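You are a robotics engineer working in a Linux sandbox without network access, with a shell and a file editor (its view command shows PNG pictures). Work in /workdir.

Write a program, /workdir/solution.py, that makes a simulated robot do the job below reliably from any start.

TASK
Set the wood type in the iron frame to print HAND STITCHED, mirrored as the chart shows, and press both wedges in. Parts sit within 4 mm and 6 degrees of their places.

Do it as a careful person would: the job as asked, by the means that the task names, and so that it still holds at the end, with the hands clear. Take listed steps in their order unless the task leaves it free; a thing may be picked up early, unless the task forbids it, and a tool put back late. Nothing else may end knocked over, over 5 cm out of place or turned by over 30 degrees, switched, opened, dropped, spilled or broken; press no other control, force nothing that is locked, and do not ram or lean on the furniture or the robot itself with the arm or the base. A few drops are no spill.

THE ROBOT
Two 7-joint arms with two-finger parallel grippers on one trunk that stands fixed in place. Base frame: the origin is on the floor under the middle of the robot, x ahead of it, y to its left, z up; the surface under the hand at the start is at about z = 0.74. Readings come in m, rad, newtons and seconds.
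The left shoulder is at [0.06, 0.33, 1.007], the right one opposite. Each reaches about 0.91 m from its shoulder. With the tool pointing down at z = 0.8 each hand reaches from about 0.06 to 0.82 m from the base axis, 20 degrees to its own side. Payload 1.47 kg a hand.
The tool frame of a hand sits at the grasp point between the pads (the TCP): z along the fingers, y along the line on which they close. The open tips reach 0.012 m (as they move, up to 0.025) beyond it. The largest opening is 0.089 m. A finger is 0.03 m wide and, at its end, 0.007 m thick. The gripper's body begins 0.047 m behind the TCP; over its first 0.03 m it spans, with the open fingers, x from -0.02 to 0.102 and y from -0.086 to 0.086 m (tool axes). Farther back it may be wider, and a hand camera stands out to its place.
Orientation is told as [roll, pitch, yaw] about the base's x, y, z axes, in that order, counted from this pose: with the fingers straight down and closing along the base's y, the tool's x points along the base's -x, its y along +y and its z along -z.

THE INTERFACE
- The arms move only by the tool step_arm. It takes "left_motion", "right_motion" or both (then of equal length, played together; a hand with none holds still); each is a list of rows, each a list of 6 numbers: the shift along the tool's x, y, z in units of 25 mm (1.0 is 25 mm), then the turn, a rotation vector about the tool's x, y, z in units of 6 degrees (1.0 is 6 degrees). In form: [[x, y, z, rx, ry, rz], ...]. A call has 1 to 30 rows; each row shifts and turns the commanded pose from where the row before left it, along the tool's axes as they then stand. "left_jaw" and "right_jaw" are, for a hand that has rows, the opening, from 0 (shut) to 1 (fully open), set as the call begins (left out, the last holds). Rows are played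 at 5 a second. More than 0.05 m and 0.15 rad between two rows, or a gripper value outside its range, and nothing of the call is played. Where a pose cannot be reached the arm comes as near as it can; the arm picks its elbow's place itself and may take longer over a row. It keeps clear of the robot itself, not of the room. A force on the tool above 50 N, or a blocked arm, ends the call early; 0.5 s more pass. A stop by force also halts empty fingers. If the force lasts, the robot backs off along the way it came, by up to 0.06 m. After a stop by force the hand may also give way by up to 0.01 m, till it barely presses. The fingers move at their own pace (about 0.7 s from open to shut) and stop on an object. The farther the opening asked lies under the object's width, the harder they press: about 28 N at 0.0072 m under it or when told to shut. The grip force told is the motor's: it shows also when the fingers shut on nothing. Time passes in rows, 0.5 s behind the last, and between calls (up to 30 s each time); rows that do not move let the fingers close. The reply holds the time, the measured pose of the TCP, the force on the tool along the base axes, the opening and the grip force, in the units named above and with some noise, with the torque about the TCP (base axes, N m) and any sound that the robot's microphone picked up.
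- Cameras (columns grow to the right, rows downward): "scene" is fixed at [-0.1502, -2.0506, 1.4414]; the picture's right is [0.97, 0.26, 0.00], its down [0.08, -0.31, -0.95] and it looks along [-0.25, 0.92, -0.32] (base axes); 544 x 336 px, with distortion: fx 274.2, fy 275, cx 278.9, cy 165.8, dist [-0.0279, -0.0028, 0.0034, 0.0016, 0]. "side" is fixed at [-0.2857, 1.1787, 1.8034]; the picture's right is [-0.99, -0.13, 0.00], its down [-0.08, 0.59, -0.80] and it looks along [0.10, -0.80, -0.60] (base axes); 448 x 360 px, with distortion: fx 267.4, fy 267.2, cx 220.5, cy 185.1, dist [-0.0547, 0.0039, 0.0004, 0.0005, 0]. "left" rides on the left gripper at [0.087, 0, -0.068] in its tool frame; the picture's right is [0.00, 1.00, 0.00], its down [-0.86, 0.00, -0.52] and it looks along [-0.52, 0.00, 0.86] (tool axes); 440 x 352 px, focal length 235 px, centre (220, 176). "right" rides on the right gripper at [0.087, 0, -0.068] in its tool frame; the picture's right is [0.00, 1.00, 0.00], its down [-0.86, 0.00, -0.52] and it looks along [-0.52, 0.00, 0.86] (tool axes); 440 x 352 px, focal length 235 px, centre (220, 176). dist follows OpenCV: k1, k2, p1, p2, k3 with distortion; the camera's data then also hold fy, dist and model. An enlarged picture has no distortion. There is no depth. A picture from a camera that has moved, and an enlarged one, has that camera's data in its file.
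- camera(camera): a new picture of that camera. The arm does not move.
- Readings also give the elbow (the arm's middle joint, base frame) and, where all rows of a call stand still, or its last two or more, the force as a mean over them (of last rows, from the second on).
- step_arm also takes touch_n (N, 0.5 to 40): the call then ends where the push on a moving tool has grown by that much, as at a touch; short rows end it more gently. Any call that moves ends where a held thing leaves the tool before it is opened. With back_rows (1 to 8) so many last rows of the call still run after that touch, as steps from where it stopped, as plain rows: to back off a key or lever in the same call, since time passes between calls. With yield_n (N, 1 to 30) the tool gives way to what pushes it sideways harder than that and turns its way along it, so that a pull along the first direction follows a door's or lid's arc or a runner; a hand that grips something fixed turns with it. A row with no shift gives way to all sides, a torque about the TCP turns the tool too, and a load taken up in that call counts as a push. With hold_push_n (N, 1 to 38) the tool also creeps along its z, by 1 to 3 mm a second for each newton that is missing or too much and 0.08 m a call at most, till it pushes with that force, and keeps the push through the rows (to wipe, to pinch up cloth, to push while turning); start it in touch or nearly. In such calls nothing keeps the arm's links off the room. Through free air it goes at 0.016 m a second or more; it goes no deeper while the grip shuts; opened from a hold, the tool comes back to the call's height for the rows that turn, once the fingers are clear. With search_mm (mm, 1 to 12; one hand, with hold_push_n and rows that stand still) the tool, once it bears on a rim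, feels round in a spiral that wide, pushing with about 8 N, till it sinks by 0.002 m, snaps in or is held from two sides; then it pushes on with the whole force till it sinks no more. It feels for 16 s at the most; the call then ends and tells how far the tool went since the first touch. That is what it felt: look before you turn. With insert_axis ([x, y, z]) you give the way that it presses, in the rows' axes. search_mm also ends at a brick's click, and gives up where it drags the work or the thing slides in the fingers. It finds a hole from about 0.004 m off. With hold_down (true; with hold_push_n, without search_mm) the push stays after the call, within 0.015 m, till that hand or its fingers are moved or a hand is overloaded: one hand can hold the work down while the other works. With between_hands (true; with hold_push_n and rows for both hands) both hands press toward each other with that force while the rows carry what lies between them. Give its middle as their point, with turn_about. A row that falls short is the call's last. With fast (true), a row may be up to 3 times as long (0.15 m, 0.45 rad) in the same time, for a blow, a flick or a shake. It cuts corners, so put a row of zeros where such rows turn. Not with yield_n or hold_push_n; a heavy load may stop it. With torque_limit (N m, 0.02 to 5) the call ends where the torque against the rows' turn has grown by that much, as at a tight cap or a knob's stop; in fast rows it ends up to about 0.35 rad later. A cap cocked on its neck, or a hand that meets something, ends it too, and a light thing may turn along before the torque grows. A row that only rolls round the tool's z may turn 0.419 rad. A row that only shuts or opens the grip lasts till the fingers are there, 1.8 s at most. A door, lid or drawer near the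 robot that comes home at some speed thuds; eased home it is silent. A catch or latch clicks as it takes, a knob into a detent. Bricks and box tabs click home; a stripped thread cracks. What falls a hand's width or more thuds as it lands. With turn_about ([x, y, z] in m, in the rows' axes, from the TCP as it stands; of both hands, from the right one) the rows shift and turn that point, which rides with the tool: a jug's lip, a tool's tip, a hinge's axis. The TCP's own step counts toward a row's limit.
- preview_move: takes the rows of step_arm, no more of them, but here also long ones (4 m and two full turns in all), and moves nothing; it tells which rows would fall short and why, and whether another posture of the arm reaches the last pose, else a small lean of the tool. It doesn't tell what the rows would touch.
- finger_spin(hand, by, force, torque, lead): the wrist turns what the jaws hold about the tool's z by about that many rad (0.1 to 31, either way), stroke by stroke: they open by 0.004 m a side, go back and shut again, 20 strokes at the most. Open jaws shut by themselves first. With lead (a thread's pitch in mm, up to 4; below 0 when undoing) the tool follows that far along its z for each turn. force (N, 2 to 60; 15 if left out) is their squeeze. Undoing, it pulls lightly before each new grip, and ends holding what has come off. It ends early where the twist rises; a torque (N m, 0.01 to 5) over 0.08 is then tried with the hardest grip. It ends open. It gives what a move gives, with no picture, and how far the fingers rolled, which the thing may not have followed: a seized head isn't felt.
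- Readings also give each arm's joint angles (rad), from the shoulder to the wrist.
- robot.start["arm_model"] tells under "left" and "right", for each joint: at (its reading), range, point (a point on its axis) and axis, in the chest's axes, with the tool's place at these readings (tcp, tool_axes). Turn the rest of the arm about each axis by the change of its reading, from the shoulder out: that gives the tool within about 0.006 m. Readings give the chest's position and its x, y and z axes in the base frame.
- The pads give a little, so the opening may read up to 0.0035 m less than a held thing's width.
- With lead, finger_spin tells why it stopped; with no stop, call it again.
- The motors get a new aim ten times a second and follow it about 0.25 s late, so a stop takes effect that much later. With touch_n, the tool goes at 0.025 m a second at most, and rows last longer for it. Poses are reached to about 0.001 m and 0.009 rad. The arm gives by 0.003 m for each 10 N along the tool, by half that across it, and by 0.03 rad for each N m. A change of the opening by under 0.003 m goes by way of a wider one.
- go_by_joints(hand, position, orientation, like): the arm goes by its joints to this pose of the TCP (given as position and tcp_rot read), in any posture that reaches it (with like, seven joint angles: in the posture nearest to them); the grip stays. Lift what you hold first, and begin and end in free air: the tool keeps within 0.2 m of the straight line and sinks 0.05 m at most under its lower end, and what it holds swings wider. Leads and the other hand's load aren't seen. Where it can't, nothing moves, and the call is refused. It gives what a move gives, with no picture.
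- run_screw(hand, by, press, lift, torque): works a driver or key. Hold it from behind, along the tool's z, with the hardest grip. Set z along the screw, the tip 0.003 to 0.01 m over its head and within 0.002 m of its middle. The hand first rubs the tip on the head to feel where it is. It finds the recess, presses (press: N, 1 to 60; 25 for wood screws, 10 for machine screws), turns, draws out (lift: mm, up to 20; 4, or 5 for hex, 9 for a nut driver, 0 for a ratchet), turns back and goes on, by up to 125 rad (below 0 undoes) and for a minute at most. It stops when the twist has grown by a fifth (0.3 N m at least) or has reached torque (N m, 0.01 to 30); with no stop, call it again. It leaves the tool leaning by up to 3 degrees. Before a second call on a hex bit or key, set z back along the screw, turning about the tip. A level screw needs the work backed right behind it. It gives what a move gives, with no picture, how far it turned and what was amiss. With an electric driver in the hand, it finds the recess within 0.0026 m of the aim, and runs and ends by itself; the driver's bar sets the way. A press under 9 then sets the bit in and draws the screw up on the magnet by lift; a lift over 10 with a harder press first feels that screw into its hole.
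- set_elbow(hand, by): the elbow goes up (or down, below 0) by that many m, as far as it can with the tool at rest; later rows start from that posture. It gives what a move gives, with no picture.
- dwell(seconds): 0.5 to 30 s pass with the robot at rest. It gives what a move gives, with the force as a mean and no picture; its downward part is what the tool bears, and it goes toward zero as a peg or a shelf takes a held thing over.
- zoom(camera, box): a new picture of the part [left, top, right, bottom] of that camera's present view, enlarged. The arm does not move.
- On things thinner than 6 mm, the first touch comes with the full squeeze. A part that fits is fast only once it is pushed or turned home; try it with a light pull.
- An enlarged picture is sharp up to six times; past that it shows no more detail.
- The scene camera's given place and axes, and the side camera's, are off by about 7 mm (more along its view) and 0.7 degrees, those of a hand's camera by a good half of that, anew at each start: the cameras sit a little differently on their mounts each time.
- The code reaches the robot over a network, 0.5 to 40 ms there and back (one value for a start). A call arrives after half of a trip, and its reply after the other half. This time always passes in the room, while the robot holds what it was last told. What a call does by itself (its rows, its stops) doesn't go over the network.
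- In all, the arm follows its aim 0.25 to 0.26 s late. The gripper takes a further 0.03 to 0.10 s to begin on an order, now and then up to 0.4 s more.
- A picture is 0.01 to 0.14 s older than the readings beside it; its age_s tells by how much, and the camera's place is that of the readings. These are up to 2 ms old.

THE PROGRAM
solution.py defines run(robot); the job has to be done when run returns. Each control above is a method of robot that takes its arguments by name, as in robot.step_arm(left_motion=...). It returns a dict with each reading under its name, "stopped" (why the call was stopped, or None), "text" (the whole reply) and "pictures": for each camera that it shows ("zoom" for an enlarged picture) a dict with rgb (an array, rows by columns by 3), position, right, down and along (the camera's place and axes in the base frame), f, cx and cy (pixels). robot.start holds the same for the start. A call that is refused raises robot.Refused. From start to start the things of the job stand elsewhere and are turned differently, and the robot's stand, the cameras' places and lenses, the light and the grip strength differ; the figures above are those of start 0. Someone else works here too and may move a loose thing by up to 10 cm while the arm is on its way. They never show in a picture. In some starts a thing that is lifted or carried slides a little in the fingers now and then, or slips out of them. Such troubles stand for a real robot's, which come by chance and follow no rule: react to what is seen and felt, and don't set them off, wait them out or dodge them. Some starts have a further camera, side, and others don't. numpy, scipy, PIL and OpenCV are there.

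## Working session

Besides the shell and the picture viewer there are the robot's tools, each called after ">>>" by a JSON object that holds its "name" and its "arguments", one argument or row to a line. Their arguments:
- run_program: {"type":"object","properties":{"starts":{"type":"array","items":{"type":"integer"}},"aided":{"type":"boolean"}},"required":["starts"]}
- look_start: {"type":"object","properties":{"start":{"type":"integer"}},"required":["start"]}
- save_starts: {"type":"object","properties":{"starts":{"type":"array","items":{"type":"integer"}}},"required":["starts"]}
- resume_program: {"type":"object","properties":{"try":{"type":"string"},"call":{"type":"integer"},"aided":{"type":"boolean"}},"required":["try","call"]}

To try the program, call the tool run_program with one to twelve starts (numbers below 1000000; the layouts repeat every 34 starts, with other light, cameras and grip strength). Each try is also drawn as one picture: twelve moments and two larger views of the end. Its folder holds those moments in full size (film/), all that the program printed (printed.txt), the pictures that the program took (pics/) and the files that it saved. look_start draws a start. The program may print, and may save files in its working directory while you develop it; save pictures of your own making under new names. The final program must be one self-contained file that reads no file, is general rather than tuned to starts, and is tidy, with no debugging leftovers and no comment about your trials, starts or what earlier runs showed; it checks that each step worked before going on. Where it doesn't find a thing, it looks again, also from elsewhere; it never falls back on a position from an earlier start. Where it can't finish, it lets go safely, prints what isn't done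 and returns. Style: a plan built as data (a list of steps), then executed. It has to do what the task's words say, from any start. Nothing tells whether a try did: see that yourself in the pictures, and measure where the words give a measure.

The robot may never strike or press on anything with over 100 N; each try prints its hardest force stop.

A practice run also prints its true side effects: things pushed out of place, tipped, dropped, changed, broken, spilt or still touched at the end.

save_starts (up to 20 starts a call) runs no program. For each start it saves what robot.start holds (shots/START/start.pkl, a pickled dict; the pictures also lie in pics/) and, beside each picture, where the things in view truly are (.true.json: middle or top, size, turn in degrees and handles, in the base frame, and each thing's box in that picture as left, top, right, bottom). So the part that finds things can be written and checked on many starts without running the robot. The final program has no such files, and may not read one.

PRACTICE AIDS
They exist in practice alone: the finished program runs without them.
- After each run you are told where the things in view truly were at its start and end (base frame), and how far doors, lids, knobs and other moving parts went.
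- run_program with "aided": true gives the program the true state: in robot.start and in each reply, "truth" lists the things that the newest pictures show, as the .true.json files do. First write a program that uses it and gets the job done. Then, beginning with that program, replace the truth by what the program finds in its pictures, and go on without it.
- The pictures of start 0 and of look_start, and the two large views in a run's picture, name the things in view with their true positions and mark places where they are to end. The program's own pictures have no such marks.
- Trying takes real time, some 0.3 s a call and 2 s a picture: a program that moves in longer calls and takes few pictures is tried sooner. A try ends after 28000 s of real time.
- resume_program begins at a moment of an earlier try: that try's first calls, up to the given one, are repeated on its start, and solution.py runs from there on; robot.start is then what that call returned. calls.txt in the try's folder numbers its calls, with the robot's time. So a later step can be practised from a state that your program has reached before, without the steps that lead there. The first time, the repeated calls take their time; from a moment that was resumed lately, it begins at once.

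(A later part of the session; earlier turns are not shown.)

```bash
cd /workdir; cat src/i_job.py
```

```text
# ---------------------------------------------------------------- handling the parts

# The room that the hand wants round it; the second is for when nothing else will do.
MARGINS = (1.2 * MM, -1.5 * MM)
PRESS_FORCES = (12, 25)


class Worker(Scout):
    """Takes parts up, puts them down and sets them in the frame."""

    def __init__(self, robot):
        super().__init__(robot)
        self.settings = Counter()
        self.snapped, self.pressed = set(), set()

    def pick(self, part, move):
        """Takes the part as planned. Returns False, with empty fingers, where it lies otherwise than was thought."""
        def grasp():
            return part.position + lean @ part.axes @ move.offset, lean @ part.axes @ grip.turn

        hand, grip, opening, joints, lean = move.hold
        expected, just_seen = copy.copy(part), part.just_seen
        self.hover(hand, *grasp(), joints, opening)
        seen = self.confirm(part, [hand.view(2, part.position)])
        part.just_seen = False
        if not seen and not just_seen:
            raise Setback(f"{part.name} is not where it was", part.position, ROUND_ABOUT)
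        if (part.name != expected.name or np.linalg.norm(part.position - expected.position) > 4 * MM
                or angle_between(part.axes, expected.axes) > 0.15):
            return False
        place, tool = grasp()
        stopped = (hand.glide(place + way_out(tool) * 0.03, tool, touch_n=6)
                   or hand.glide(place, tool, pace=0.005, touch_n=5))
        if stopped and np.linalg.norm(hand.pose[0] - place) > 2.5 * MM:
            self.scene.misses.append((place, tool))
            raise Setback(f"the fingers did not get round {part.name}", part.position)
        hand.rest(3, 0.0)
        if abs(hand.opening - grip.width) > (3 * MM if part.sure else 7 * MM):
            reason = f"the fingers stopped {hand.opening / MM:.0f} mm apart, which does not fit {part.name}"
            hand.rest(3, max(opening, hand.opening + 5 * MM))
            self.scene.misses.append((place, tool))
            part.lead = 0.0
            raise Setback(reason, part.position)
        self.scene.parts.remove(part)
        hand.grip = grip
        hand.note_held(part)
        return True

    def carry(self, hand, move):
        """Brings the load over the move's end and sees how it sits in the fingers there."""
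        self.hover(hand, *hand.pose_for(move.end.position, move.end.axes), move.joints)
        return hand.look_at_load()

    def way_for_load(self, hand, stances):
        return best_transfer(hand.held, [present_hold(hand)], stances, self.scene, -0.5 * MM)

    def release(self, hand, end):
        """Lets go of the load, which is to rest like end, draws back and sees that it does."""
        part = hand.load.at(np.r_[hand.held.position[:2], end.position[2]], end.axes)
        part.just_seen = False
        hand.rest(3, hand.grip.width + RELEASE_GAP)
        hand.load = None
        position, tool = hand.pose
        hand.glide(position + way_out(tool) * HOVER, pace=0.012)
        view = hand.view(2, part.position)
        try:
            if self.scene.frame.covers(part.position, 0):
                self.sight_frame([view], part)
        finally:
            self.scene.parts.append(part)
        if not self.confirm(part, [view]):
            raise Setback(f"{part.name} does not rest as it was put", part.position)

    def lower(self, hand, move, insist=False):
        """Puts the load down in the open. Unless it is to insist, it keeps the load where that lands too high."""
        place, tool = hand.pose_for(move.end.position, move.end.axes)
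        if not hand.glide(place + 0.02 * Z, tool, touch_n=6):
            hand.glide(place - 2 * MM * Z, tool, pace=0.003, touch_n=3.5)
        if hand.pose[0][2] - place[2] > 6 * MM and not insist:
            self.scene.misses.append((place, tool))
            raise Setback(f"{hand.load.name} met something on its way down", move.end.position)
        self.release(hand, move.end)

    def put_away(self, hand):
        """Puts the load down in the open, as it is held now."""
        self.rise(hand)
        hand.look_at_load()
        held, goal = hand.held, self.scene.frame.position
        move = self.way_for_load(hand, open_stances(held, [hand], self.scene, goal))
        if move is None:
            spots, _ = open_spots(held, [hand], self.scene, goal, None)
            spot = spots[0] if len(spots) else np.r_[held.position[:2], TABLE_Z]
            end = held.at(spot + Z * (np.abs(held.axes[2]) @ held.half), held.axes)
            move = Transfer(0, present_hold(hand), None, end, hand.reading("joint angles"), False)
        self.carry(hand, move)
        self.lower(hand, move, insist=True)

    def aim(self, hand, slot, left, up):
        """The tool pose that has the load so far to the left of its place and so far above it."""
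        frame = self.scene.frame
        axes = min(frame.axes @ slot.turns, key=lambda axes: angle_between(axes, hand.held.axes))
        return hand.pose_for(frame.to_base(slot.place + [-left, 0, up]), axes)

    def enter(self, hand, slot, left):
        """Brings the load straight down into the channel, so far to the left of its place."""
        def height():
            return hand.pose[0][2] - self.aim(hand, slot, left, 0)[0][2]

        def go(up, **options):
            return hand.glide(*self.aim(hand, slot, left, up), **options)

        over_rim = CHANNEL_DEPTH + 2.5 * MM
        for attempt in range(5):
            if height() > over_rim + 5 * MM:
                go(TYPE_HEIGHT + 5 * MM, touch_n=6)
            go(over_rim, pace=0.004, touch_n=5)
            self.sight_frame([hand.look_at_load()], hand.held)
            if height() > over_rim + 5 * MM:
                left += MM
                continue
            for _ in range(3):
                miss = self.scene.frame.to_local(hand.held.position)[1] - slot.place[1]
                if abs(miss) > 0.35 * MM:
                    go(over_rim, touch_n=5)
            go(MM, pace=0.0015, touch_n=7)
            if attempt and height() > 6.5 * MM:
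                hand.rest(2, hold_push_n=5, search_mm=2.5)
                self.sight_frame([hand.view(2, hand.held.position)], hand.held)
            if height() < 5.5 * MM:
                return
        self.scene.misses.append(hand.pose)
        raise Setback(f"{slot} does not go in", self.scene.frame.to_base(slot.place))

    def insert(self, hand, slot):
        """Sets the load in its slot: type is slid up against its neighbour, a wedge is pushed into the gap."""
        self.settings[slot] += 1
        self.snapped.discard(slot)
        self.pressed.discard(slot)
        hand.heard_snap = False
        if slot.name == "wedge":
            self.enter(hand, slot, 0)
            hand.glide(*self.aim(hand, slot, 0, -5 * MM), pace=MM, touch_n=9)
        else:
            lags = [before.place[0] - self.scene.frame.to_local(part.position)[0]
                    for before, part in zip(SLOTS[slot.row], self.scene.row(slot.row))]
            self.enter(hand, slot, max([0] + lags[-1:]) + 3.5 * MM)
            frame = self.scene.frame
            way = (slot.place - frame.to_local(hand.held.position)) * [1, 0, 1] + [0.5 * MM, 0, MM]
            hand.glide(hand.pose[0] + frame.axes @ way, pace=MM, touch_n=6)
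        axes = self.aim(hand, slot, 0, 0)[1] @ hand.load.axes
        self.release(hand, hand.load.at(self.scene.frame.to_base(slot.place), axes))
        if hand.heard_snap:
            self.snapped.add(slot)

    def transfer(self, part, move, slot=None):
        """Carries out one pick and place, if the part still lies and then sits in the fingers as it must for that."""
        hand, end = move.hold.hand, move.end
        if not self.pick(part, move):
            return
        view = self.carry(hand, move)
        if move.final:
            self.sight_frame([view], hand.held)
        stance = (slot_stance(slot, self.scene.frame) if move.final
                  else Stance(end.position[None], end.axes[None], np.zeros(1), False))
        if not self.way_for_load(hand, [stance]):
            self.put_away(hand)
        elif move.final:
            self.insert(hand, slot)
        else:
            self.lower(hand, move)

    def move_aside(self, parts, margins=MARGINS):
        """Moves the first of the parts that can be taken into the open. Returns whether there was one."""
        scene = self.scene
        for margin, part in itertools.product(margins, parts):
            if margin > 0 and is_buried(part, scene):
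                continue
            holds = holds_for(part, self.hands, scene, scene.boxes(but=part), margin)
            stances = open_stances(part, self.hands, scene, scene.frame.position, but=part)
            move = best_transfer(part, holds, stances, scene, MARGINS[0])
            if move:
                self.transfer(part, move)
                return True
        return False

    def push_down(self, slot, force):
        """Presses on the wedge's knob with the shut fingertips, and notes whether that is all that can be done."""
        wedge = self.scene.row(slot.row)[slot.index]
        knob = wedge.position * [1, 1, 0] + Z * (self.scene.frame.position[2] - CHANNEL_DEPTH + 2 * WEDGE_HALF[2])
        headings, tilts = grid(HEADINGS, np.radians([0, 15, 30])).T
        tools = spin(Z, headings) @ spin(Y, -tilts) @ TOOL_DOWN
        places = knob - tools[:, :, 2] * finger_reach(0) + tools[:, :, 0] * (0.012 * np.sign(tilts))[:, None]
        options = []
        for hand in self.hands:
            joints, costs = postures(hand.arm, places, tools, self.scene)
            costs += 10 * tilts + 0.15 * np.abs(joints - hand.reading("joint angles")).max(1)
            options += zip(costs, itertools.repeat(hand), places, tools, joints)
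        cost, hand, place, tool, joints = min(options, key=lambda option: option[0])
        if not np.isfinite(cost):
            raise Setback("the wedge is out of reach")
        self.hover(hand, place, tool, joints, 2 * MM)
        hand.heard_snap = slot in self.snapped
        hand.glide(place + 0.012 * Z, tool, opening=0.0, touch_n=6)
        hand.glide(place - (3 * MM + force * 0.4 * MM) * Z, tool, pace=0.0015, touch_n=force)
        self.rise(hand)
        if hand.heard_snap:
            self.snapped.add(slot)
        if hand.heard_snap or (force == PRESS_FORCES[-1] and self.settings[slot] > 2):
            self.pressed.add(slot)


# ---------------------------------------------------------------- the job

Step = namedtuple("Step", "title action tries")


class Job(Worker):
    """The steps of the job. Each does the next thing that it needs, and returns True once nothing is left to do."""

    def __init__(self, robot):
        super().__init__(robot)
        self.refused = robot.Refused
        self.doubts = []

    def look_over(self):
        self.survey()
        return True

    def read_unclear(self):
        unclear = [part for part in self.scene.parts if not part.sure and not part.just_seen]
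        if unclear:
            self.explore(unclear[0].position, CLOSE_BY)
            unclear[0].just_seen = True
        return not unclear

    def seek(self, name):
        """Tries the next thing that may bring a missing piece to light."""
        if not self.read_unclear():
            return
        doubtful = [part for part in self.scene.loose() if not (part.sure and (part.face_read or name == "wedge"))]
        if self.move_aside(sorted(doubtful, key=lambda part: part.sure)):
            return
        puzzles = self.puzzles[Wedge if name == "wedge" else Block]
        if puzzles:
            self.explore(puzzles.pop(0), CLOSE_BY)
        else:
            self.survey()

    def clear_frame(self):
        strays = sorted(self.scene.strays(), key=lambda part: -part.position[2])
        if strays and not self.move_aside(strays):
            raise Setback("what lies in the frame cannot be taken", strays[0].position)
        return not strays

    def fill(self, slot):
        """Sets the row up to this slot."""
        scene = self.scene
        if not self.clear_frame():
            return False
        count = len(scene.row(slot.row))
        if count > slot.index:
            return True
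        slot = SLOTS[slot.row][count]
        parts = [part for part in scene.loose() if part.name == slot.name and part.sure]
        if not parts:
            self.seek(slot.name)
            return False
        for margin in MARGINS:
            plans = [(plan_transfers(part, slot, self.hands, scene, margin), part)
                     for part in parts if margin < 0 or not is_buried(part, scene)]
            plans = [(moves, part) for moves, part in plans if moves]
            if plans:
                moves, part = min(plans, key=lambda plan: sum(move.cost for move in plan[0]))
                self.transfer(part, moves[0], slot)
                return False
            around = [other for other in scene.loose()
                      if other is not parts[0] and other.distance(parts[0].corners()).min() < 0.03]
            if self.move_aside(sorted(around, key=lambda other: other.distance(parts[0].position)), [margin]):
                return False
        raise Setback(f"there is no way to take {slot.name}", parts[0].position)

    def press(self, slot):
        """Presses the row's wedge home; one that does not snap in is taken out to be set afresh, up to twice."""
        if not self.fill(slot):
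            return False
        for force in PRESS_FORCES:
            if slot not in self.pressed:
                self.push_down(slot, force)
        if slot in self.pressed:
            return True
        self.move_aside(self.scene.row(slot.row)[-1:])
        return False

    def check(self):
        """Looks at the forme from all sides; what is amiss is put right before the next look."""
        rows = SLOTS.values()
        if not (all(self.fill(row[-2]) for row in rows) and all(self.press(row[-1]) for row in rows)):
            return False
        self.explore(self.scene.frame.position, 0.1)
        return not self.scene.strays() and all(len(self.scene.row(row)) == len(SLOTS[row]) for row in SLOTS)

    def tidy_up(self):
        """Puts down what is still held, and looks again where something went wrong."""
        for hand in self.hands:
            if hand.load:
                self.put_away(hand)
        while self.doubts:
            self.look_again(*self.doubts.pop())

    def perform(self, step):
        for _ in range(step.tries):
            try:
                self.tidy_up()
                if step.action(self):
                    return True
            except (Setback, self.refused) as trouble:
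                print(f"While trying to {step.title}: {trouble}")
                if getattr(trouble, "place", None) is not None:
                    self.doubts.append((trouble.place, trouble.radius))
        return False

    def withdraw(self):
        """Lets go of what is still held, where it stands safely, and takes both hands clear."""
        self.doubts.clear()
        for hand in self.hands:
            if hand.load:
                hand.glide(hand.pose[0] * [1, 1, 0] + TABLE_Z * Z, pace=0.005, touch_n=4)
                hand.rest(3, hand.grip.width + RELEASE_GAP)
                hand.load = None
            self.park(hand)
        return True


def make_plan():
    plan = [Step("look over the bench", Job.look_over, 3),
            Step("read the unclear pieces", Job.read_unclear, 12),
            Step("clear the frame", Job.clear_frame, 25)]
    for *type_slots, _ in SLOTS.values():
        plan += [Step(f"set {slot}", functools.partial(Job.fill, slot=slot), 25) for slot in type_slots]
    for *_, slot in SLOTS.values():
        plan += [Step(f"set {slot}", functools.partial(Job.fill, slot=slot), 25),
                 Step(f"press {slot}", functools.partial(Job.press, slot=slot), 12)]
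    return plan + [Step("check the forme", Job.check, 25)]


def run(robot):
    job, plan = Job(robot), make_plan()
    for _ in range(3):
        undone = list(itertools.dropwhile(job.perform, plan))
        if not undone:
            break
    job.perform(Step("take the hands clear", Job.withdraw, 3))
    titles = [step.title for step in undone] + [f"make {slot} snap in" for slot in job.pressed - job.snapped]
    for title in titles:
        print("Not done:", title)
    if not titles:
        print("The type is set and both wedges are pressed in.")
```

```bash
cd /workdir; cat src/a_head.py src/b_view.py
```

```text
"""Sets wood type in the iron frame so that it prints HAND STITCHED, and presses both wedges in.

Lengths are in metres and angles in radians, unless a name or comment says otherwise.
A pose is a pair (position, rotation matrix) in the robot's base frame.
"""
import contextlib
import copy
import functools
import heapq
import itertools
import re
from collections import Counter, namedtuple

import cv2
import numpy as np
from scipy import ndimage, sparse
from scipy.spatial import ConvexHull
from scipy.spatial.transform import Rotation

cv2.setNumThreads(1)

MM = 0.001
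X, Y, Z = np.eye(3)

# The bench, the trays and the frame. Frame axes: x to the right, y to the back, origin on the top face.
TABLE_Z = 0.74
TRAY_HALF = np.array([150.0, 120.0]) * MM
TRAY_FLOOR, TRAY_HEIGHT, TRAY_RIM = 16 * MM, 21 * MM, 6 * MM
CHART_HALF_WIDTH, CHART_SLOPE = 0.2125, np.radians(62)
FRAME_HALF = np.array([100.0, 55.0]) * MM
FRAME_HEIGHT, FRAME_BEVEL = 17 * MM, 0.4 * MM
CHANNEL_HALF = np.array([78.15, 12.75]) * MM
CHANNEL_DEPTH = 10 * MM
LABEL_HALF = np.array([30.0, 6.0]) * MM
LABEL_Y = -46 * MM
LABEL_CONTRAST = (-0.6, -0.4, 0.2)
ROW_Y = {"back": 24 * MM, "front": -24 * MM}

# The forme as the chart shows it; each row is listed from its right end.
FORME = {"back": ["H", "A", "N", "D", "sprig", "wedge"],
         "front": ["S", "T", "I", "T", "C", "H", "E", "D", "wedge"]}
SPARES = ("K", "L", "R")

# Each piece's width (mm).
WIDTH = {"A": 20.4, "C": 18.2, "D": 18.9, "E": 16.1, "H": 21.1, "I": 11.6, "K": 22.6, "L": 15.0, "N": 19.6,
         "R": 21.8, "S": 16.8, "T": 17.5, "sprig": 58.3, "wedge": 16.0}
BODY, TYPE_HEIGHT = 24 * MM, 23 * MM

# Each letter's height on the black face (mm), and its strokes in hundredths of that height.
LETTERS = {
    "A": (16.5, [[-39, -42, 0, 42, 39, -42], [-24, -19, 24, -19]]),
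    "C": (15.4, [[36, 24, 22, 39, 0, 42, -24, 34, -36, 12, -36, -12, -24, -34, 0, -42, 22, -39, 37, -22]]),
    "D": (15.5, [[-34, -42, -34, 42, 0, 42, 24, 32, 35, 10, 35, -10, 24, -32, 0, -42, -34, -42]]),
    "E": (14.1, [[32, 42, -31, 42, -31, -42, 33, -42], [-31, 1, 28, 1]]),
    "H": (17.1, [[-33, -42, -33, 42], [33, -42, 33, 42], [-33, 0, 33, 0]]),
    "I": (19.6, [[0, -42, 0, 42]]),
    "K": (18.5, [[-36, -42, -36, 42], [-36, -10, 28, 42], [-10, 8, 34, -42]]),
    "L": (14.5, [[-27, 42, -27, -42, 29, -42]]),
    "N": (16.1, [[-34, -42, -34, 42, 34, -42, 34, 42]]),
    "R": (17.7, [[-36, -42, -36, 42, 12, 42, 31, 32, 31, 8, 12, -3, -36, -3], [6, -3, 35, -42]]),
    "S": (15.5, [[29, 26, 16, 40, -10, 41, -28, 30, -27, 12, 27, -10, 31, -28, 14, -41, -14, -41, -33, -25]]),
    "T": (16.9, [[-35, 42, 35, 42], [0, 42, 0, -42]])}
# The sprig's leaves and petals (x, y, radius) and its stem, in mm.
SPRIG_DOTS = ([(0.9, 5.4, 3.5), (17.2, 5.4, 3.5), (-7.2, -5.8, 3.5), (9.1, -5.8, 3.5)]
              + [(-20.1 + 5.1 * np.cos(a), 5.2 * np.sin(a), 2.4) for a in np.radians(range(0, 360, 60))])
SPRIG_STEM = [-13, -0.3, -3, -1.2, 11.6, 1.1, 24.5, -1.3]

# The hand. Tool axes at zero roll, pitch and yaw, and the camera's place and axes in the tool frame.
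TOOL_DOWN = np.diag([-1.0, 1.0, -1.0])
CAMERA_AT = np.array([0.087, 0.0, -0.068])
CAMERA_LEAN = 0.5445
CAMERA_AXES = np.array([[0, -np.cos(CAMERA_LEAN), -np.sin(CAMERA_LEAN)],
                        [1, 0, 0],
                        [0, -np.sin(CAMERA_LEAN), np.cos(CAMERA_LEAN)]])
PICTURE = np.array([440, 352])
FULL_OPENING = 0.0889
ROW_SHIFT, ROW_TURN = 0.025, np.radians(6)

# How far round a place to look: for a thing that has stayed there, for one that may have gone, or everywhere.
CLOSE_BY, ROUND_ABOUT, EVERYWHERE = 0.035, 0.125, np.inf


class Setback(Exception):
    """Something did not go as planned. If it has a place, that place has to be looked at again."""

    def __init__(self, reason, place=None, radius=CLOSE_BY):
        super().__init__(reason)
        self.place, self.radius = place, radius


def wrap(angle):
    return (angle + np.pi) % (2 * np.pi) - np.pi


def unit(v):
    return v / (np.linalg.norm(v, axis=-1, keepdims=True) + 1e-12)


def spin(axis, angle):
    """Rotation matrices about one unit axis, for one angle or an array of them."""
    k = np.cross(np.eye(3), axis)
    a = np.asarray(angle, float)[..., None, None]
    return np.eye(3) + np.sin(a) * k + (1 - np.cos(a)) * (k @ k)


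def turn_by(vector):
    return Rotation.from_rotvec(vector).as_matrix()


def turn_between(a, b):
    """The rotation vector, in base axes, that takes rotation a to rotation b."""
    return Rotation.from_matrix(b @ np.swapaxes(a, -1, -2)).as_rotvec()


def angle_between(a, b):
    return np.linalg.norm(turn_between(a, b), axis=-1)


def least_turn(a, b):
    """The smallest rotation that takes direction a to direction b."""
    axis = np.cross(a, b)
    return turn_by(unit(axis if axis.any() else np.roll(a, 1)) * np.arctan2(np.linalg.norm(axis), a @ b))


def grid(*axes):
    """All combinations of the given coordinates, one point to a row."""
    return np.stack(np.meshgrid(*axes, indexing="ij"), -1).reshape(-1, len(axes))


def finger_reach(opening):
    """How far the fingertips stand out beyond the TCP at this opening."""
    return np.interp(opening / MM, [0, 13, 24, 36, 49, 67, 89], [24.3, 25.2, 25.3, 24.5, 23.0, 19.6, 12.4]) * MM


BOX_CORNERS = grid([-1, 1], [-1, 1], [-1, 1])
# For each of a box's twelve edges: its direction, and the outward normals of the two faces that meet in it.
BOX_EDGES = np.array([[np.eye(3)[a], u * np.eye(3)[a - 2], v * np.eye(3)[a - 1]]
                      for a in range(3) for u in (-1, 1) for v in (-1, 1)])


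class Box:
    """A box in the room: its middle, its axes and its half sizes."""

    def __init__(self, position, axes, half):
        self.position = np.array(position, float)
        self.axes = np.array(axes, float)
        self.half = np.array(half, float)

    def to_base(self, local):
        return np.asarray(local) @ self.axes.T + self.position

    def to_local(self, points):
        return (points - self.position) @ self.axes

    def at(self, position, axes):
        """The same thing in another pose."""
        other = copy.copy(self)
        other.position, other.axes = position, axes
        return other

    def corners(self, margin=0.0):
        return self.to_base(BOX_CORNERS * (self.half + margin))

    def distance(self, points):
        """How far the points lie outside the box (below 0: inside)."""
        return (np.abs(self.to_local(points)) - self.half).max(-1)

    def hides(self, eye, points, margin=0.0):
        """Which of the points the box hides from the eye."""
        origin = self.to_local(eye)
        rays = self.to_local(points) - origin + 1e-12
        a, b = (-self.half - margin - origin) / rays, (self.half + margin - origin) / rays
        enter, leave = np.minimum(a, b).max(-1), np.maximum(a, b).min(-1)
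        return (enter < leave) & (enter < 1) & (leave > 0)

    def edges(self, view):
        """Points on the edges that the view sees, as shares of the half sizes, and their directions."""
        eye = self.to_local(view.position)
        middles = (BOX_EDGES[:, 1] + BOX_EDGES[:, 2]) * self.half
        facing = np.einsum("efc,ec->ef", BOX_EDGES[:, 1:], unit(eye - middles)).max(1)
        points, tangents = [], []
        for along, one, other in BOX_EDGES[facing > 0.08]:
            run = np.linspace(-0.8, 0.8, int(along @ self.half / 0.002) + 2)
            points.append(one + other + run[:, None] * along)
            tangents.append(np.tile(along, (len(run), 1)))
        return np.concatenate(points), np.concatenate(tangents)


# ---------------------------------------------------------------- pictures

def sample(image, pixels):
    """The image at an array of sub-pixel places."""
    flat = pixels.reshape(-1, 2).astype(np.float32)
    count = len(flat)
    flat = np.concatenate([flat, np.zeros((-count % 1024, 2), np.float32)]).reshape(-1, 1024, 2)
    values = cv2.remap(image, flat, None, cv2.INTER_LINEAR, borderMode=cv2.BORDER_REPLICATE)
    return values.reshape(-1, *image.shape[2:])[:count].reshape(pixels.shape[:-1] + image.shape[2:])


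def stitch(whole, tiles, zoom):
    """One large picture from the enlarged tiles of a view, exposed like the plain picture."""
    width, height = PICTURE
    large = cv2.resize(whole["rgb"], None, fx=zoom, fy=zoom, interpolation=cv2.INTER_CUBIC)

    def tone(rgb):
        small = cv2.resize(rgb, None, fx=0.125, fy=0.125, interpolation=cv2.INTER_AREA)
        return cv2.GaussianBlur(small.astype(np.float32), (0, 0), 4) + 2

    for tile in tiles:
        left = round(whole["cx"] * zoom - tile["cx"])
        top = round(whole["cy"] * zoom - tile["cy"])
        part = large[top:top + height, left:left + width]
        gain = cv2.resize(tone(part) / tone(tile["rgb"]), (width, height))
        part[:] = np.clip(tile["rgb"] * gain, 0, 255)
    steady = {key: np.mean([p[key] for p in [whole] + tiles], 0) for key in ("position", "right", "down", "along")}
    return dict(steady, rgb=large, f=whole["f"] * zoom, cx=whole["cx"] * zoom, cy=whole["cy"] * zoom)


class View:
    """A hand camera's picture.

    mount holds that camera's errors and is shared by all its views: its shift, its turn, and the arm's offset.
    wood is the bench top's log colour; left out, it is taken from the picture.
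    """

    def __init__(self, picture, mount, opening, wood=None):
        self.rgb = picture["rgb"]
        self.f = picture["f"]
        self.centre = np.array([picture["cx"], picture["cy"]]) - 0.5
        self.size = np.array(self.rgb.shape[1::-1])
        axes = np.array([picture["right"], picture["down"], picture["along"]]).T
        self.told = np.array(picture["position"]), Rotation.from_matrix(axes).as_matrix()
        self.mount = mount
        self.opening = opening
        self.refresh()
        self.wood = self.commonest_warm_colour() if wood is None else wood

    def commonest_warm_colour(self):
        colour = log_colour(self.rgb[::6, ::6])[self.clear[::6, ::6] > 0]
        warmth = colour[:, 0] - colour[:, 2]
        lit = colour[:, 1] > np.percentile(colour[:, 1], 90) - 0.7
        return np.median(colour[lit & (warmth > np.percentile(warmth[lit], 95) - 0.2)], 0)

    def aim(self, mount):
        position, axes = self.told
        self.position = position + axes @ mount[:3] + mount[6:]
        self.axes = axes @ turn_by(mount[3:6])

    def refresh(self):
        """Takes over the mount's present values and marks where the fingers cover the picture."""
        position, axes = self.told
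        self.aim(self.mount)
        tool = axes @ CAMERA_AXES.T
        tcp = position - tool @ CAMERA_AT + self.mount[6:]
        self.tool = tcp, tool
        self.clear = np.ones(self.rgb.shape[:2], np.uint8)
        tip = finger_reach(self.opening)
        shapes = [grid([-0.04, 0.04], [-0.05, 0.05], [-0.06, -0.046])]
        for side, (thick, near, far) in itertools.product((-1, 1), ((8, 22, -1), (15, 45, 17), (30, 70, 38))):
            shapes.append(grid([-17 * MM, 17 * MM], side * (self.opening / 2 + np.array([-0.5, thick]) * MM),
                               tip - np.array([near, far]) * MM))
        for corners in shapes:
            outline = cv2.convexHull(self.project(corners @ tool.T + tcp).astype(np.int32))
            cv2.fillConvexPoly(self.clear, outline, 0)

    def project(self, points):
        local = (points - self.position) @ self.axes
        return local[..., :2] / np.maximum(local[..., 2:], 0.01) * self.f + self.centre

    def rays(self, pixels):
        flat = (pixels - self.centre) / self.f
        return np.concatenate([flat, np.ones_like(flat[..., :1])], -1) @ self.axes.T

    def on_level(self, pixels, z):
        rays = self.rays(pixels)
        return self.position + rays * (z - self.position[2]) / np.minimum(rays[..., 2:], -1e-3)

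    def pixel_size(self, point):
        return (point - self.position) @ self.axes[:, 2] / self.f

    def shows(self, pixels, border=3):
        inside = ((pixels >= border) & (pixels < self.size - 1 - border)).all(-1)
        at = np.clip(pixels, 0, self.size - 1).astype(int)
        return inside & (self.clear[at[..., 1], at[..., 0]] > 0)


def log_colour(rgb):
    return np.log(np.asarray(rgb, np.float32) + 6)


def is_brass(colour):
    """Whether a log colour, counted from the bench top's, is too yellow for wood even in the shade."""
    _, green, blue = np.moveaxis(colour, -1, 0)
    return green - blue > 0.3 - np.minimum(green, 0) / 2


def find_edges(view, points, tangents, reach, contrast=None):
    """Looks across each model edge point for the picture's edge.

    contrast gives for each point the colour change to expect along the normal; None takes any change.
    Returns the pixels found, the normals there and the edges' strengths (0 where there is none).
    """
    pixels = view.project(points)
    along = unit(view.project(points + tangents * MM) - pixels)
    normals = along[:, ::-1] * [1, -1]
    size = view.pixel_size(points.mean(0))
    pitch = max(0.8, 0.2 * MM / size)
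    half = int(reach / size / pitch) + 3
    offsets = np.arange(-half, half + 1) * pitch
    lines = pixels[:, None] + normals[:, None] * offsets[:, None]
    strips = lines[:, :, None] + along[:, None, None] * (np.linspace(-2, 2, 5) * pitch)[:, None]
    profile = log_colour(sample(view.rgb, strips).mean(2, dtype=np.float32))
    slope = ndimage.gaussian_filter1d(profile, 0.9, axis=1, order=1, mode="nearest")
    slope = np.linalg.norm(slope, axis=2) if contrast is None else np.einsum("nkc,nc->nk", slope, contrast)
    before, here, after = slope[:, :-2], slope[:, 1:-1], slope[:, 2:]
    peaks = (here > before) & (here >= after) & (here > 0) & view.shows(lines[:, 1:-1])
    nearness = np.exp(-(offsets[1:-1] / offsets[-1]) ** 2)
    best = np.argmax(peaks * np.sqrt(np.maximum(here, 0)) * nearness, axis=1)
    pick = np.arange(len(points)), best
    shift = (before[pick] - after[pick]) / (2 * (before[pick] - 2 * here[pick] + after[pick]) - 1e-9)
    found = pixels + normals * (offsets[best + 1] + np.clip(shift, -1, 1) * pitch)[:, None]
    return found, normals, here[pick] * peaks[pick] * view.shows(pixels)


def robust_fit(misses, start, steps, scale, prior):
    """Gauss-Newton on misses(values) that gives outliers beyond scale little weight.

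    prior is a pair (expected values, their spreads), which are weighed against misses of that scale.
    """
    values = np.array(start, float)
    expected, spread = prior
    stiffness = (scale / np.asarray(spread, float)) ** 2
    now = misses(values)
    slopes = np.stack([(misses(values + 1e-5 * e) - now) / 1e-5 for e in np.eye(len(values))], 1)
    for _ in range(steps):
        weights = 1 / (1 + (now / scale) ** 2) ** 2
        step = np.linalg.solve(slopes.T * weights @ slopes + np.diag(stiffness),
                               -slopes.T @ (weights * now) - stiffness * (values - expected))
        values += step
        now = now + slopes @ step
    return values, now
```

```bash
cd /workdir; cat src/c_frame.py src/d_part.py
```

```text
# ---------------------------------------------------------------- the bench and the frame

class Bench:
    """The bench from above, in cells, sorted by colour into wood, iron and pale things."""

    CELL = 2.5 * MM
    XS = np.arange(0.22, 0.98, CELL)
    YS = np.arange(-0.68, 0.72, CELL)

    def __init__(self, views, z):
        shape = len(self.XS), len(self.YS)
        self.cells = grid(self.XS, self.YS, [z]).reshape(*shape, 3)
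        self.seen = np.zeros(shape, np.float32)
        votes = np.zeros((3, *shape), np.float32)
        for view in views:
            pixels = view.project(self.cells)
            shown = view.shows(pixels)
            votes += shown * self.kinds(log_colour(sample(cv2.blur(view.rgb, (3, 3)), pixels)) - view.wood)
            self.seen += shown
        _, self.iron, self.pale = votes / np.maximum(self.seen, 1)

    @staticmethod
    def kinds(colour):
        red, green, blue = np.moveaxis(colour, -1, 0)
        grey = red - blue < -0.27
        brass = green - blue > 0.3
        return np.array([~grey & ~brass & (green > -0.45), grey & (green < -0.08), grey & (green >= -0.08)])

    def match(self, layer, half, yaws, band=0.03):
        """Where a rectangle's border best shows in the layer, with nothing round it: score, x, y, yaw."""
        count = int(np.hypot(*half) / self.CELL) + 8
        span = np.arange(-count, count + 1) * self.CELL
        offsets = grid(span, span, [0]).reshape(len(span), len(span), 3)
        in_reach = np.hypot(self.cells[..., 0], self.cells[..., 1]) < 0.82
        found = []
        for yaw in np.radians(yaws):
            outside = (np.abs(offsets @ spin(Z, yaw))[..., :2] - half).max(-1)
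            inner, ring = (outside < 0) & (outside > -band), (outside > 4 * MM) & (outside < 16 * MM)
            kernel = (inner / inner.sum() - ring / ring.sum()).astype(np.float32)
            scores = cv2.filter2D(layer.astype(np.float32), -1, kernel, borderType=cv2.BORDER_REPLICATE) * in_reach
            found.append((scores.max(), *self.cells.reshape(-1, 3)[scores.argmax(), :2], yaw))
        return max(found)


class Frame:
    """The iron frame's place: the middle of its top face, and its turn."""

    def __init__(self, x, y, yaw):
        self.values = np.array([x, y, yaw])
        self.position = np.array([x, y, TABLE_Z + FRAME_HEIGHT])
        self.axes = spin(Z, yaw)

    def to_base(self, local):
        return np.asarray(local) @ self.axes.T + self.position

    def to_local(self, points):
        return (points - self.position) @ self.axes

    def both_ways(self):
        """This frame, and the same with front and back changed over."""
        return self, Frame(*self.values + [0, 0, np.pi])

    def covers(self, point, margin):
        return (np.abs(self.to_local(point)[..., :2]) < FRAME_HALF + margin).all(-1)

    def label(self):
        """The corners of the label, with a little to spare."""
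        return self.to_base(BOX_CORNERS[::2] * [*LABEL_HALF + MM, 0] + LABEL_Y * Y)

    def boxes(self):
        """The frame as solid boxes: the plate under the channels, the three rails and the two ends."""
        (x, y), (inner_x, inner_y), row = FRAME_HALF, CHANNEL_HALF, ROW_Y["back"]
        spans = [(-x, x, -y, y, -CHANNEL_DEPTH), (-x, x, inner_y - row, row - inner_y, 0),
                 (-x, x, row + inner_y, y, 0), (-x, x, -y, -row - inner_y, 0),
                 (inner_x, x, -y, y, 0), (-x, -inner_x, -y, y, 0)]
        return [box_between(self, [x0, y0, -FRAME_HEIGHT], [x1, y1, top]) for x0, x1, y0, y1, top in spans]

    def edges(self, view, detail):
        """Points on the edges that the view shows well, their directions and the colour change across them."""
        eye = self.to_local(view.position)
        points, outward = rectangle(FRAME_HALF, 0)
        wall_shows = (unit(eye - points) * outward).sum(1) > 0.03
        sets = [(points - wall_shows[:, None] * Z * FRAME_HEIGHT, outward, [1, 0, -1])]
        if detail:
            sets = [(points[~wall_shows], outward[~wall_shows], [0.8, 0.2, -0.4]),
                    ((points - FRAME_BEVEL * outward)[wall_shows], outward[wall_shows], [-0.1, -0.3, -0.6]),
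                    (*rectangle(LABEL_HALF, LABEL_Y), LABEL_CONTRAST)]
            for y in ROW_Y.values():
                points, outward = rectangle(CHANNEL_HALF, y)
                wall_shows = (unit(eye - points) * outward).sum(1) < -0.12
                sets.append((points[wall_shows], outward[wall_shows], [0.4, 0.4, 0.4]))
        points, outward = (np.concatenate([s[i] for s in sets]) for i in (0, 1))
        contrast = np.concatenate([np.tile(s[2], (len(s[0]), 1)) for s in sets])
        return points, np.cross(outward, Z), contrast


def box_between(holder, low, high):
    """The box between two corners, which are given in the holder's axes."""
    return Box(holder.to_base(np.add(low, high) / 2), holder.axes, np.subtract(high, low) / 2)


def rectangle(half, y):
    """Points round a level rectangle, with the outward directions."""
    points, outward = [], []
    for axis, side in itertools.product((0, 1), (-1, 1)):
        run = np.linspace(-1, 1, int(half[1 - axis] / 0.003) + 4)[1:-1] * half[1 - axis]
        points.append(np.eye(3)[axis] * side * half[axis] + run[:, None] * np.eye(3)[1 - axis] + y * Y)
        outward.append(np.tile(np.eye(3)[axis] * side, (len(run), 1)))
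    return np.concatenate(points), np.concatenate(outward)


def locate_frame(bench):
    """The frame's rough place, front and back not told apart: an iron rectangle with no iron round it. Or None."""
    score, *values = bench.match(bench.iron, FRAME_HALF, range(0, 180, 4), band=0.02)
    return Frame(*values) if score > 0.5 else None


def label_shown(frame, views):
    """The share of the outline of the label FRONT that the views show where this frame would have it."""
    points, outward = rectangle(LABEL_HALF, LABEL_Y)
    places, tangents = frame.to_base(points), np.cross(outward, Z) @ frame.axes.T
    agreed = tried = 0
    for view in views:
        found, _, strength = find_edges(view, places, tangents, 1.2 * MM, np.tile(LABEL_CONTRAST, (len(points), 1)))
        misses = np.linalg.norm(found - view.project(places), axis=1) * view.pixel_size(frame.position)
        agreed += ((strength > 0.05) & (misses < 0.6 * MM)).sum()
        tried += view.shows(view.project(places)).sum()
    return agreed / max(tried, 20)


def fit_frame(frame, views, reaches, others=(), mounts=()):
    """Fits the frame, and the camera mounts that are given, to the edges in the views that no other box hides.

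    Returns the frame and the share of its edge points that agree.
    """
    def aim_views(values):
        for i, mount in enumerate(mounts):
            for view in views:
                if view.mount is mount:
                    view.aim(values[3 + 9 * i:12 + 9 * i])

    def misses(values):
        aim_views(values)
        trial = Frame(*values[:3])
        return np.concatenate([((view.project(trial.to_base(points)) - found) * normals).sum(1)
                               * view.pixel_size(frame.position) for view, points, found, normals in marks])

    values = np.concatenate([frame.values, *mounts])
    spread = [0.02, 0.02, 0.2] + ([0.001] * 3 + [0.003] * 3 + [0.0004] * 3) * len(mounts)
    for reach in reaches:
        marks, tried = [], 0
        for view in views:
            points, tangents, contrast = frame.edges(view, detail=reach < 4 * MM)
            places = frame.to_base(points)
            shown = view.shows(view.project(places))
            for box in others:
                shown &= ~box.hides(view.position, places, 0.5 * MM)
            found, normals, strength = find_edges(view, places, tangents @ frame.axes.T, reach, contrast)
            good = shown & (strength > 0.03)
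            marks.append((view, points[good], found[good], normals[good]))
            tried += shown.sum()
        expected = np.concatenate([frame.values, np.zeros(9 * len(mounts))])
        values, left = robust_fit(misses, values, 8, reach / 2.5, (expected, np.multiply(spread, 1 + reach / MM)))
        aim_views(values)
        frame = Frame(*values[:3])
    for i, mount in enumerate(mounts):
        mount[:] = values[3 + 9 * i:12 + 9 * i]
    return frame, (np.abs(left) < 0.6 * MM).sum() / max(tried, 20)


# ---------------------------------------------------------------- the pieces of type

# The 24 ways to lay a box's axes onto themselves, and its six faces as (right, up, outward).
BOX_SWAPS = np.round(Rotation.create_group("O").as_matrix())
BOX_FACES = np.array([[np.eye(3)[a - 2] * s, np.eye(3)[a - 1], np.eye(3)[a] * s] for a in range(3) for s in (1, -1)])
INK_CELL = 0.5 * MM
CREDIBLE = 0.5


def size_of(name):
    return np.array([WIDTH[name] * MM, BODY, TYPE_HEIGHT])


def draw_marks(name):
    """The ink on a piece's black face and on its front face, as pictures 128 cells wide, read from outside."""
    def pixels(places):
        return np.round((np.reshape(places, (-1, 2)) * [8, -8] + 255.5) * 8).astype(np.int32)

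    black, red = np.zeros((2, 512, 512), np.uint8)
    if name == "sprig":
        for x, y, radius in SPRIG_DOTS:
            cv2.circle(black, pixels([x, y])[0].tolist(), int(radius * 64), 255, -1, shift=3)
        cv2.polylines(black, [pixels(SPRIG_STEM)], False, 255, 8, shift=3)
        cv2.circle(red, pixels([0, 5.5])[0].tolist(), 4 * 64, 255, -1, shift=3)
    else:
        height, strokes = LETTERS[name]
        for stroke in strokes:
            stroke = np.reshape(stroke, (-1, 2)) / 100
            cv2.polylines(black, [pixels(stroke * [-height, height])], False, 255, int(1.5 * height), shift=3)
            cv2.polylines(red, [pixels(stroke * [8.1, 8.5] + [0, 5.7])], False, 245, 10, shift=3)
    return [cv2.GaussianBlur(cv2.resize(ink, (128, 128), interpolation=cv2.INTER_AREA) / np.float32(255), (0, 0), 1.0)
            for ink in (black, red)]


class Stencils:
    """Every piece's mark of one colour, in each quarter turn and shifted by a few cells."""

    NAMES = [*LETTERS, "sprig"]

    def __init__(self, layer, shifts):
        marks = [draw_marks(name)[layer] for name in self.NAMES]
        self.table = sparse.vstack([sparse.csr_matrix(np.rot90(np.roll(mark, shift, (0, 1)), -quarter).ravel())
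                                    for quarter in range(4) for mark in marks for shift in shifts]).tocsr()
        self.squares = self.table.power(2)

    def explain(self, ink, seen):
        """How much of a face's ink (square mm) each mark explains at its best shift, by quarter turn and name."""
        border = [(64 - cells // 2,) * 2 for cells in seen.shape]
        gains = self.table @ np.pad(2 * seen * ink, border).ravel() - self.squares @ np.pad(seen, border).ravel()
        return gains.reshape(4, len(self.NAMES), -1).max(2) * (INK_CELL / MM) ** 2


BLACK_MARKS, RED_MARKS = Stencils(0, [(0, 0)]), Stencils(1, grid(range(-2, 3), range(-1, 2)))


class Part(Box):
    """A loose thing: a block or a wedge."""

    name = None
    support = 0.0
    just_seen = spare = False

    def level(self):
        """Takes away a tilt so small that it can only be an error of sight."""
        up = self.axes[:, np.abs(self.axes[2]).argmax()]
        if abs(up[2]) > np.cos(np.radians(3)):
            self.axes = least_turn(up * np.sign(up[2]), Z) @ self.axes
        return self


class Block(Part):
    """A piece of type. Once it is read, z leaves the black face and -y the face with the red mark."""

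    lead = likeness = stain = 0.0
    face_read = False

    @property
    def spare(self):
        """Whether it is a letter that the forme does not need; only its black face is trusted for that."""
        return self.name in SPARES and self.face_read

    @property
    def sure(self):
        return self.lead >= 12 and (self.face_read or self.name not in SPARES)

    @property
    def credit(self):
        """How well the views bear the piece out; true pieces come well above a half."""
        return self.support + min(self.likeness, 90) / 300 - 2 * max(self.stain - 0.06, 0)

    def points(self):
        """Points along all the edges and through the inside."""
        run = np.linspace(-1, 1, 13)[:, None, None]
        edges = (BOX_EDGES[:, 1] + BOX_EDGES[:, 2] + run * BOX_EDGES[:, 0]).reshape(-1, 3)
        return self.to_base(np.r_[edges, grid(np.linspace(-0.7, 0.7, 5), [-0.5, 0.5], [-0.5, 0.5])] * self.half)

    def boxes(self):
        return [self]

    def ink(self, face, views, others):
        """The black ink, the red ink and what is not wood on one face, and how well each of its cells is seen."""
        right, up, outward = face
        columns, rows = (int((np.abs(axis) @ self.half - MM) / INK_CELL) for axis in (right, up))
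        across, down = ((np.arange(-n, n) + 0.5) * INK_CELL for n in (min(columns, 64), min(rows, 64)))
        points = self.to_base(outward * self.half + across[:, None] * right - down[:, None, None] * up)
        middle = self.to_base(outward * self.half)
        ink = np.zeros((3, *points.shape[:2]), np.float32)
        total, seen = np.zeros_like(ink[:2])
        for view in views:
            facing = unit(view.position - middle) @ self.axes @ outward
            if facing < 0.2:
                continue
            pixels = view.project(points)
            shown = view.shows(pixels)
            for box in others:
                shown &= ~box.hides(view.position, points, 0.3 * MM)
            if shown.mean() < 0.3:
                continue
            colour = cv2.GaussianBlur(log_colour(sample(view.rgb, pixels)), (0, 0), 0.7) - view.wood
            dark = cv2.morphologyEx(colour, cv2.MORPH_BLACKHAT, np.ones((17, 17), np.uint8))
            black, tinted, _ = np.moveaxis(np.clip(dark / 0.9, 0, 1) * (dark > 0.2), -1, 0)
            less_red, less_green, _ = np.moveaxis(cv2.GaussianBlur(dark, (0, 0), 3), -1, 0)
            reddish = np.clip(((less_green - less_red) / (less_green + 0.05) - 0.1) / 0.12, 0, 1)
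            grain = max(view.pixel_size(middle), 0.35 * MM) / facing
            quality = shown * np.clip((2.6 * MM - grain) / (1.6 * MM), 0, 1)
            alien = ((colour[..., 0] - colour[..., 2] < -0.27) & (black == 0)) | is_brass(colour)
            ink += quality ** 3 * np.array([black * (1 - reddish), tinted * reddish, alien])
            total += quality ** 3
            seen = np.maximum(seen, quality)
        return ink / (total + 1e-6), seen

    def read(self, views, others, trust=0.0):
        """Names the piece and sets its axes and size by the marks on its faces.

        likeness is how much ink (square mm) that explains, lead how much better it is than the next reading,
        and stain the share of the faces that then looks wrong. trust is the lead of an earlier reading.
        """
        near = [box for box in others if box.distance(self.position) < 0.05]
        black, red, inked, area = {}, {}, 0, 1
        for face in BOX_FACES:
            ink, seen = self.ink(face, views, near)
            inked += (seen * ink ** 2).sum() * (INK_CELL / MM) ** 2
            area += seen.sum() * (INK_CELL / MM) ** 2
            ups = np.round(spin(face[2], -np.pi / 2 * np.arange(4)) @ face[1])
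            sides = [(*face[2], *up) for up in ups]
            black.update(zip(sides, BLACK_MARKS.explain(ink[0], seen)))
            red.update(zip(sides, RED_MARKS.explain(ink[1], seen)))
        readings = []
        for (n, name), (i, swap) in itertools.product(enumerate(Stencils.NAMES), enumerate(BOX_SWAPS)):
            _, back, top = swap.T
            printed = black[(*top, *back)][n]
            gain = printed + 3 * red[(*-back, *top)][n]
            misfit = np.abs(np.abs(swap.T) @ self.half * 2 - size_of(name)) / MM
            same = name == self.name and swap.trace() == 3
            readings.append((gain + trust * same - 6 * np.maximum(misfit - 0.5, 0).sum(), gain, name, i,
                             printed > 12 or (same and self.face_read)))
        (best, self.likeness, self.name, i, self.face_read), (second, *_) = sorted(readings, reverse=True)[:2]
        self.lead, self.stain = best - second, (inked - self.likeness) / area
        self.axes = self.axes @ BOX_SWAPS[i]
        half = size_of(self.name) / 2
        self.position = self.to_base((np.abs(BOX_SWAPS[i].T) @ self.half - half) * np.round(self.axes[2]))
        self.half = half
        return self


# How far a fit may shift a thing along and turn it about three axes.
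ANY_WAY = (0.01, 0.01, 0.01, 0.3, 0.3, 0.3)
SLIDING = (0.01, 0.01, 0, 0, 0, 0.2)
# For a held thing the axes are: across the line of sight, across the pads, along the line of sight.
SLIPPING = (0.01, 0.002, 0, 0, 0.01, 0)
IN_FINGERS = (0.01, 0.002, 0.0004, 0, 0.02, 0)


def fit_part(part, views, reaches, others=(), spread=ANY_WAY, basis=np.eye(3), stretch=0.0):
    """Moves the part onto the edges in the views, and notes as its support how well they then bear it out.

    spread is how far it may shift along and turn about the axes of basis, stretch how far its size may change.
    """
    def moved(values):
        return part.position + basis @ values[:3], turn_by(basis @ values[3:6]) @ part.axes

    def misses(values):
        position, axes = moved(values)
        return np.concatenate([((view.project(points * (part.half + values[6:]) @ axes.T + position) - found)
                                * normals).sum(1) * view.pixel_size(position)
                               for view, points, found, normals, _ in marks])

    views = [view for view in views if view.shows(view.project(part.corners())).any()]
    near = [box for box in others if box.distance(part.position) < 0.05]
    prior = np.zeros(9), np.concatenate([spread, [stretch] * 3]) + 1e-7
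    for reach in reaches:
        marks, tried = [], 0
        for view in views:
            points, tangents = part.edges(view)
            places = part.to_base(points * part.half)
            shown = view.shows(view.project(places))
            for box in near:
                shown &= ~box.hides(view.position, places, -MM)
            found, normals, strength = find_edges(view, places, tangents @ part.axes.T, reach)
            good = shown & (strength > 0.025)
            marks.append((view, points[good], found[good], normals[good], np.minimum(strength[good] / 0.07, 1)))
            tried += shown.sum()
        if sum(len(mark[1]) for mark in marks) < 12:
            part.support = 0.0
            break
        values, left = robust_fit(misses, np.zeros(9), 6, reach / 2.5, prior)
        part.position, part.axes = moved(values)
        part.half = part.half + values[6:]
        part.support = np.concatenate([mark[4] for mark in marks]) @ np.exp(-(left / (0.45 * MM)) ** 2) / tried
    return part


def fit_held(part, view, tool):
    """The held part as the view shows it, allowing for a slip between the fingers; None where nothing fits."""
    def trial(slip, swing):
        start = part.position + tool[:, 2] * slip
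        guess = part.at(start, turn_by(tool[:, 1] * swing) @ part.axes)
        fit_part(guess, [view], (2 * MM, 1.2 * MM), (), SLIPPING, basis)
        fit_part(guess, [view], (0.8 * MM, 0.6 * MM), (), IN_FINGERS, basis).read([view], (), trust=1000)
        doubt = (40 * np.linalg.norm(guess.position - start) + max(20 * slip, -40 * slip)
                 + 0.8 * angle_between(guess.axes, part.axes))
        return guess.credit - doubt, guess

    across = unit(np.cross(tool[:, 1], part.position - view.position))
    basis = np.column_stack([across, tool[:, 1], np.cross(across, tool[:, 1])])
    slips = np.arange(-3, 13, 3) * MM
    _, best = max(itertools.starmap(trial, grid(slips, [0, -0.2, 0.2])), key=lambda found: found[0])
    return best if best.credit > CREDIBLE else None


def rests(part, others, slack):
    """Whether the part stands on something without sinking into anything."""
    points = part.points()
    gaps = np.array([[box.distance(points - Z * drop).min() for drop in (0, slack)]
                     for box in others if box.distance(part.position) < 0.05] + [[1, 1]])
    return gaps[:, 0].min() > -slack and (gaps[:, 1] < np.minimum(0, gaps[:, 0] - slack / 4)).any()


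def is_plausible(part, others):
    """Whether the part can be where it was seen; one that is seen very clearly is given more slack."""
    return rests(part, others, 2 * MM) or (part.credit > 0.75 and rests(part, others, 4 * MM))
```

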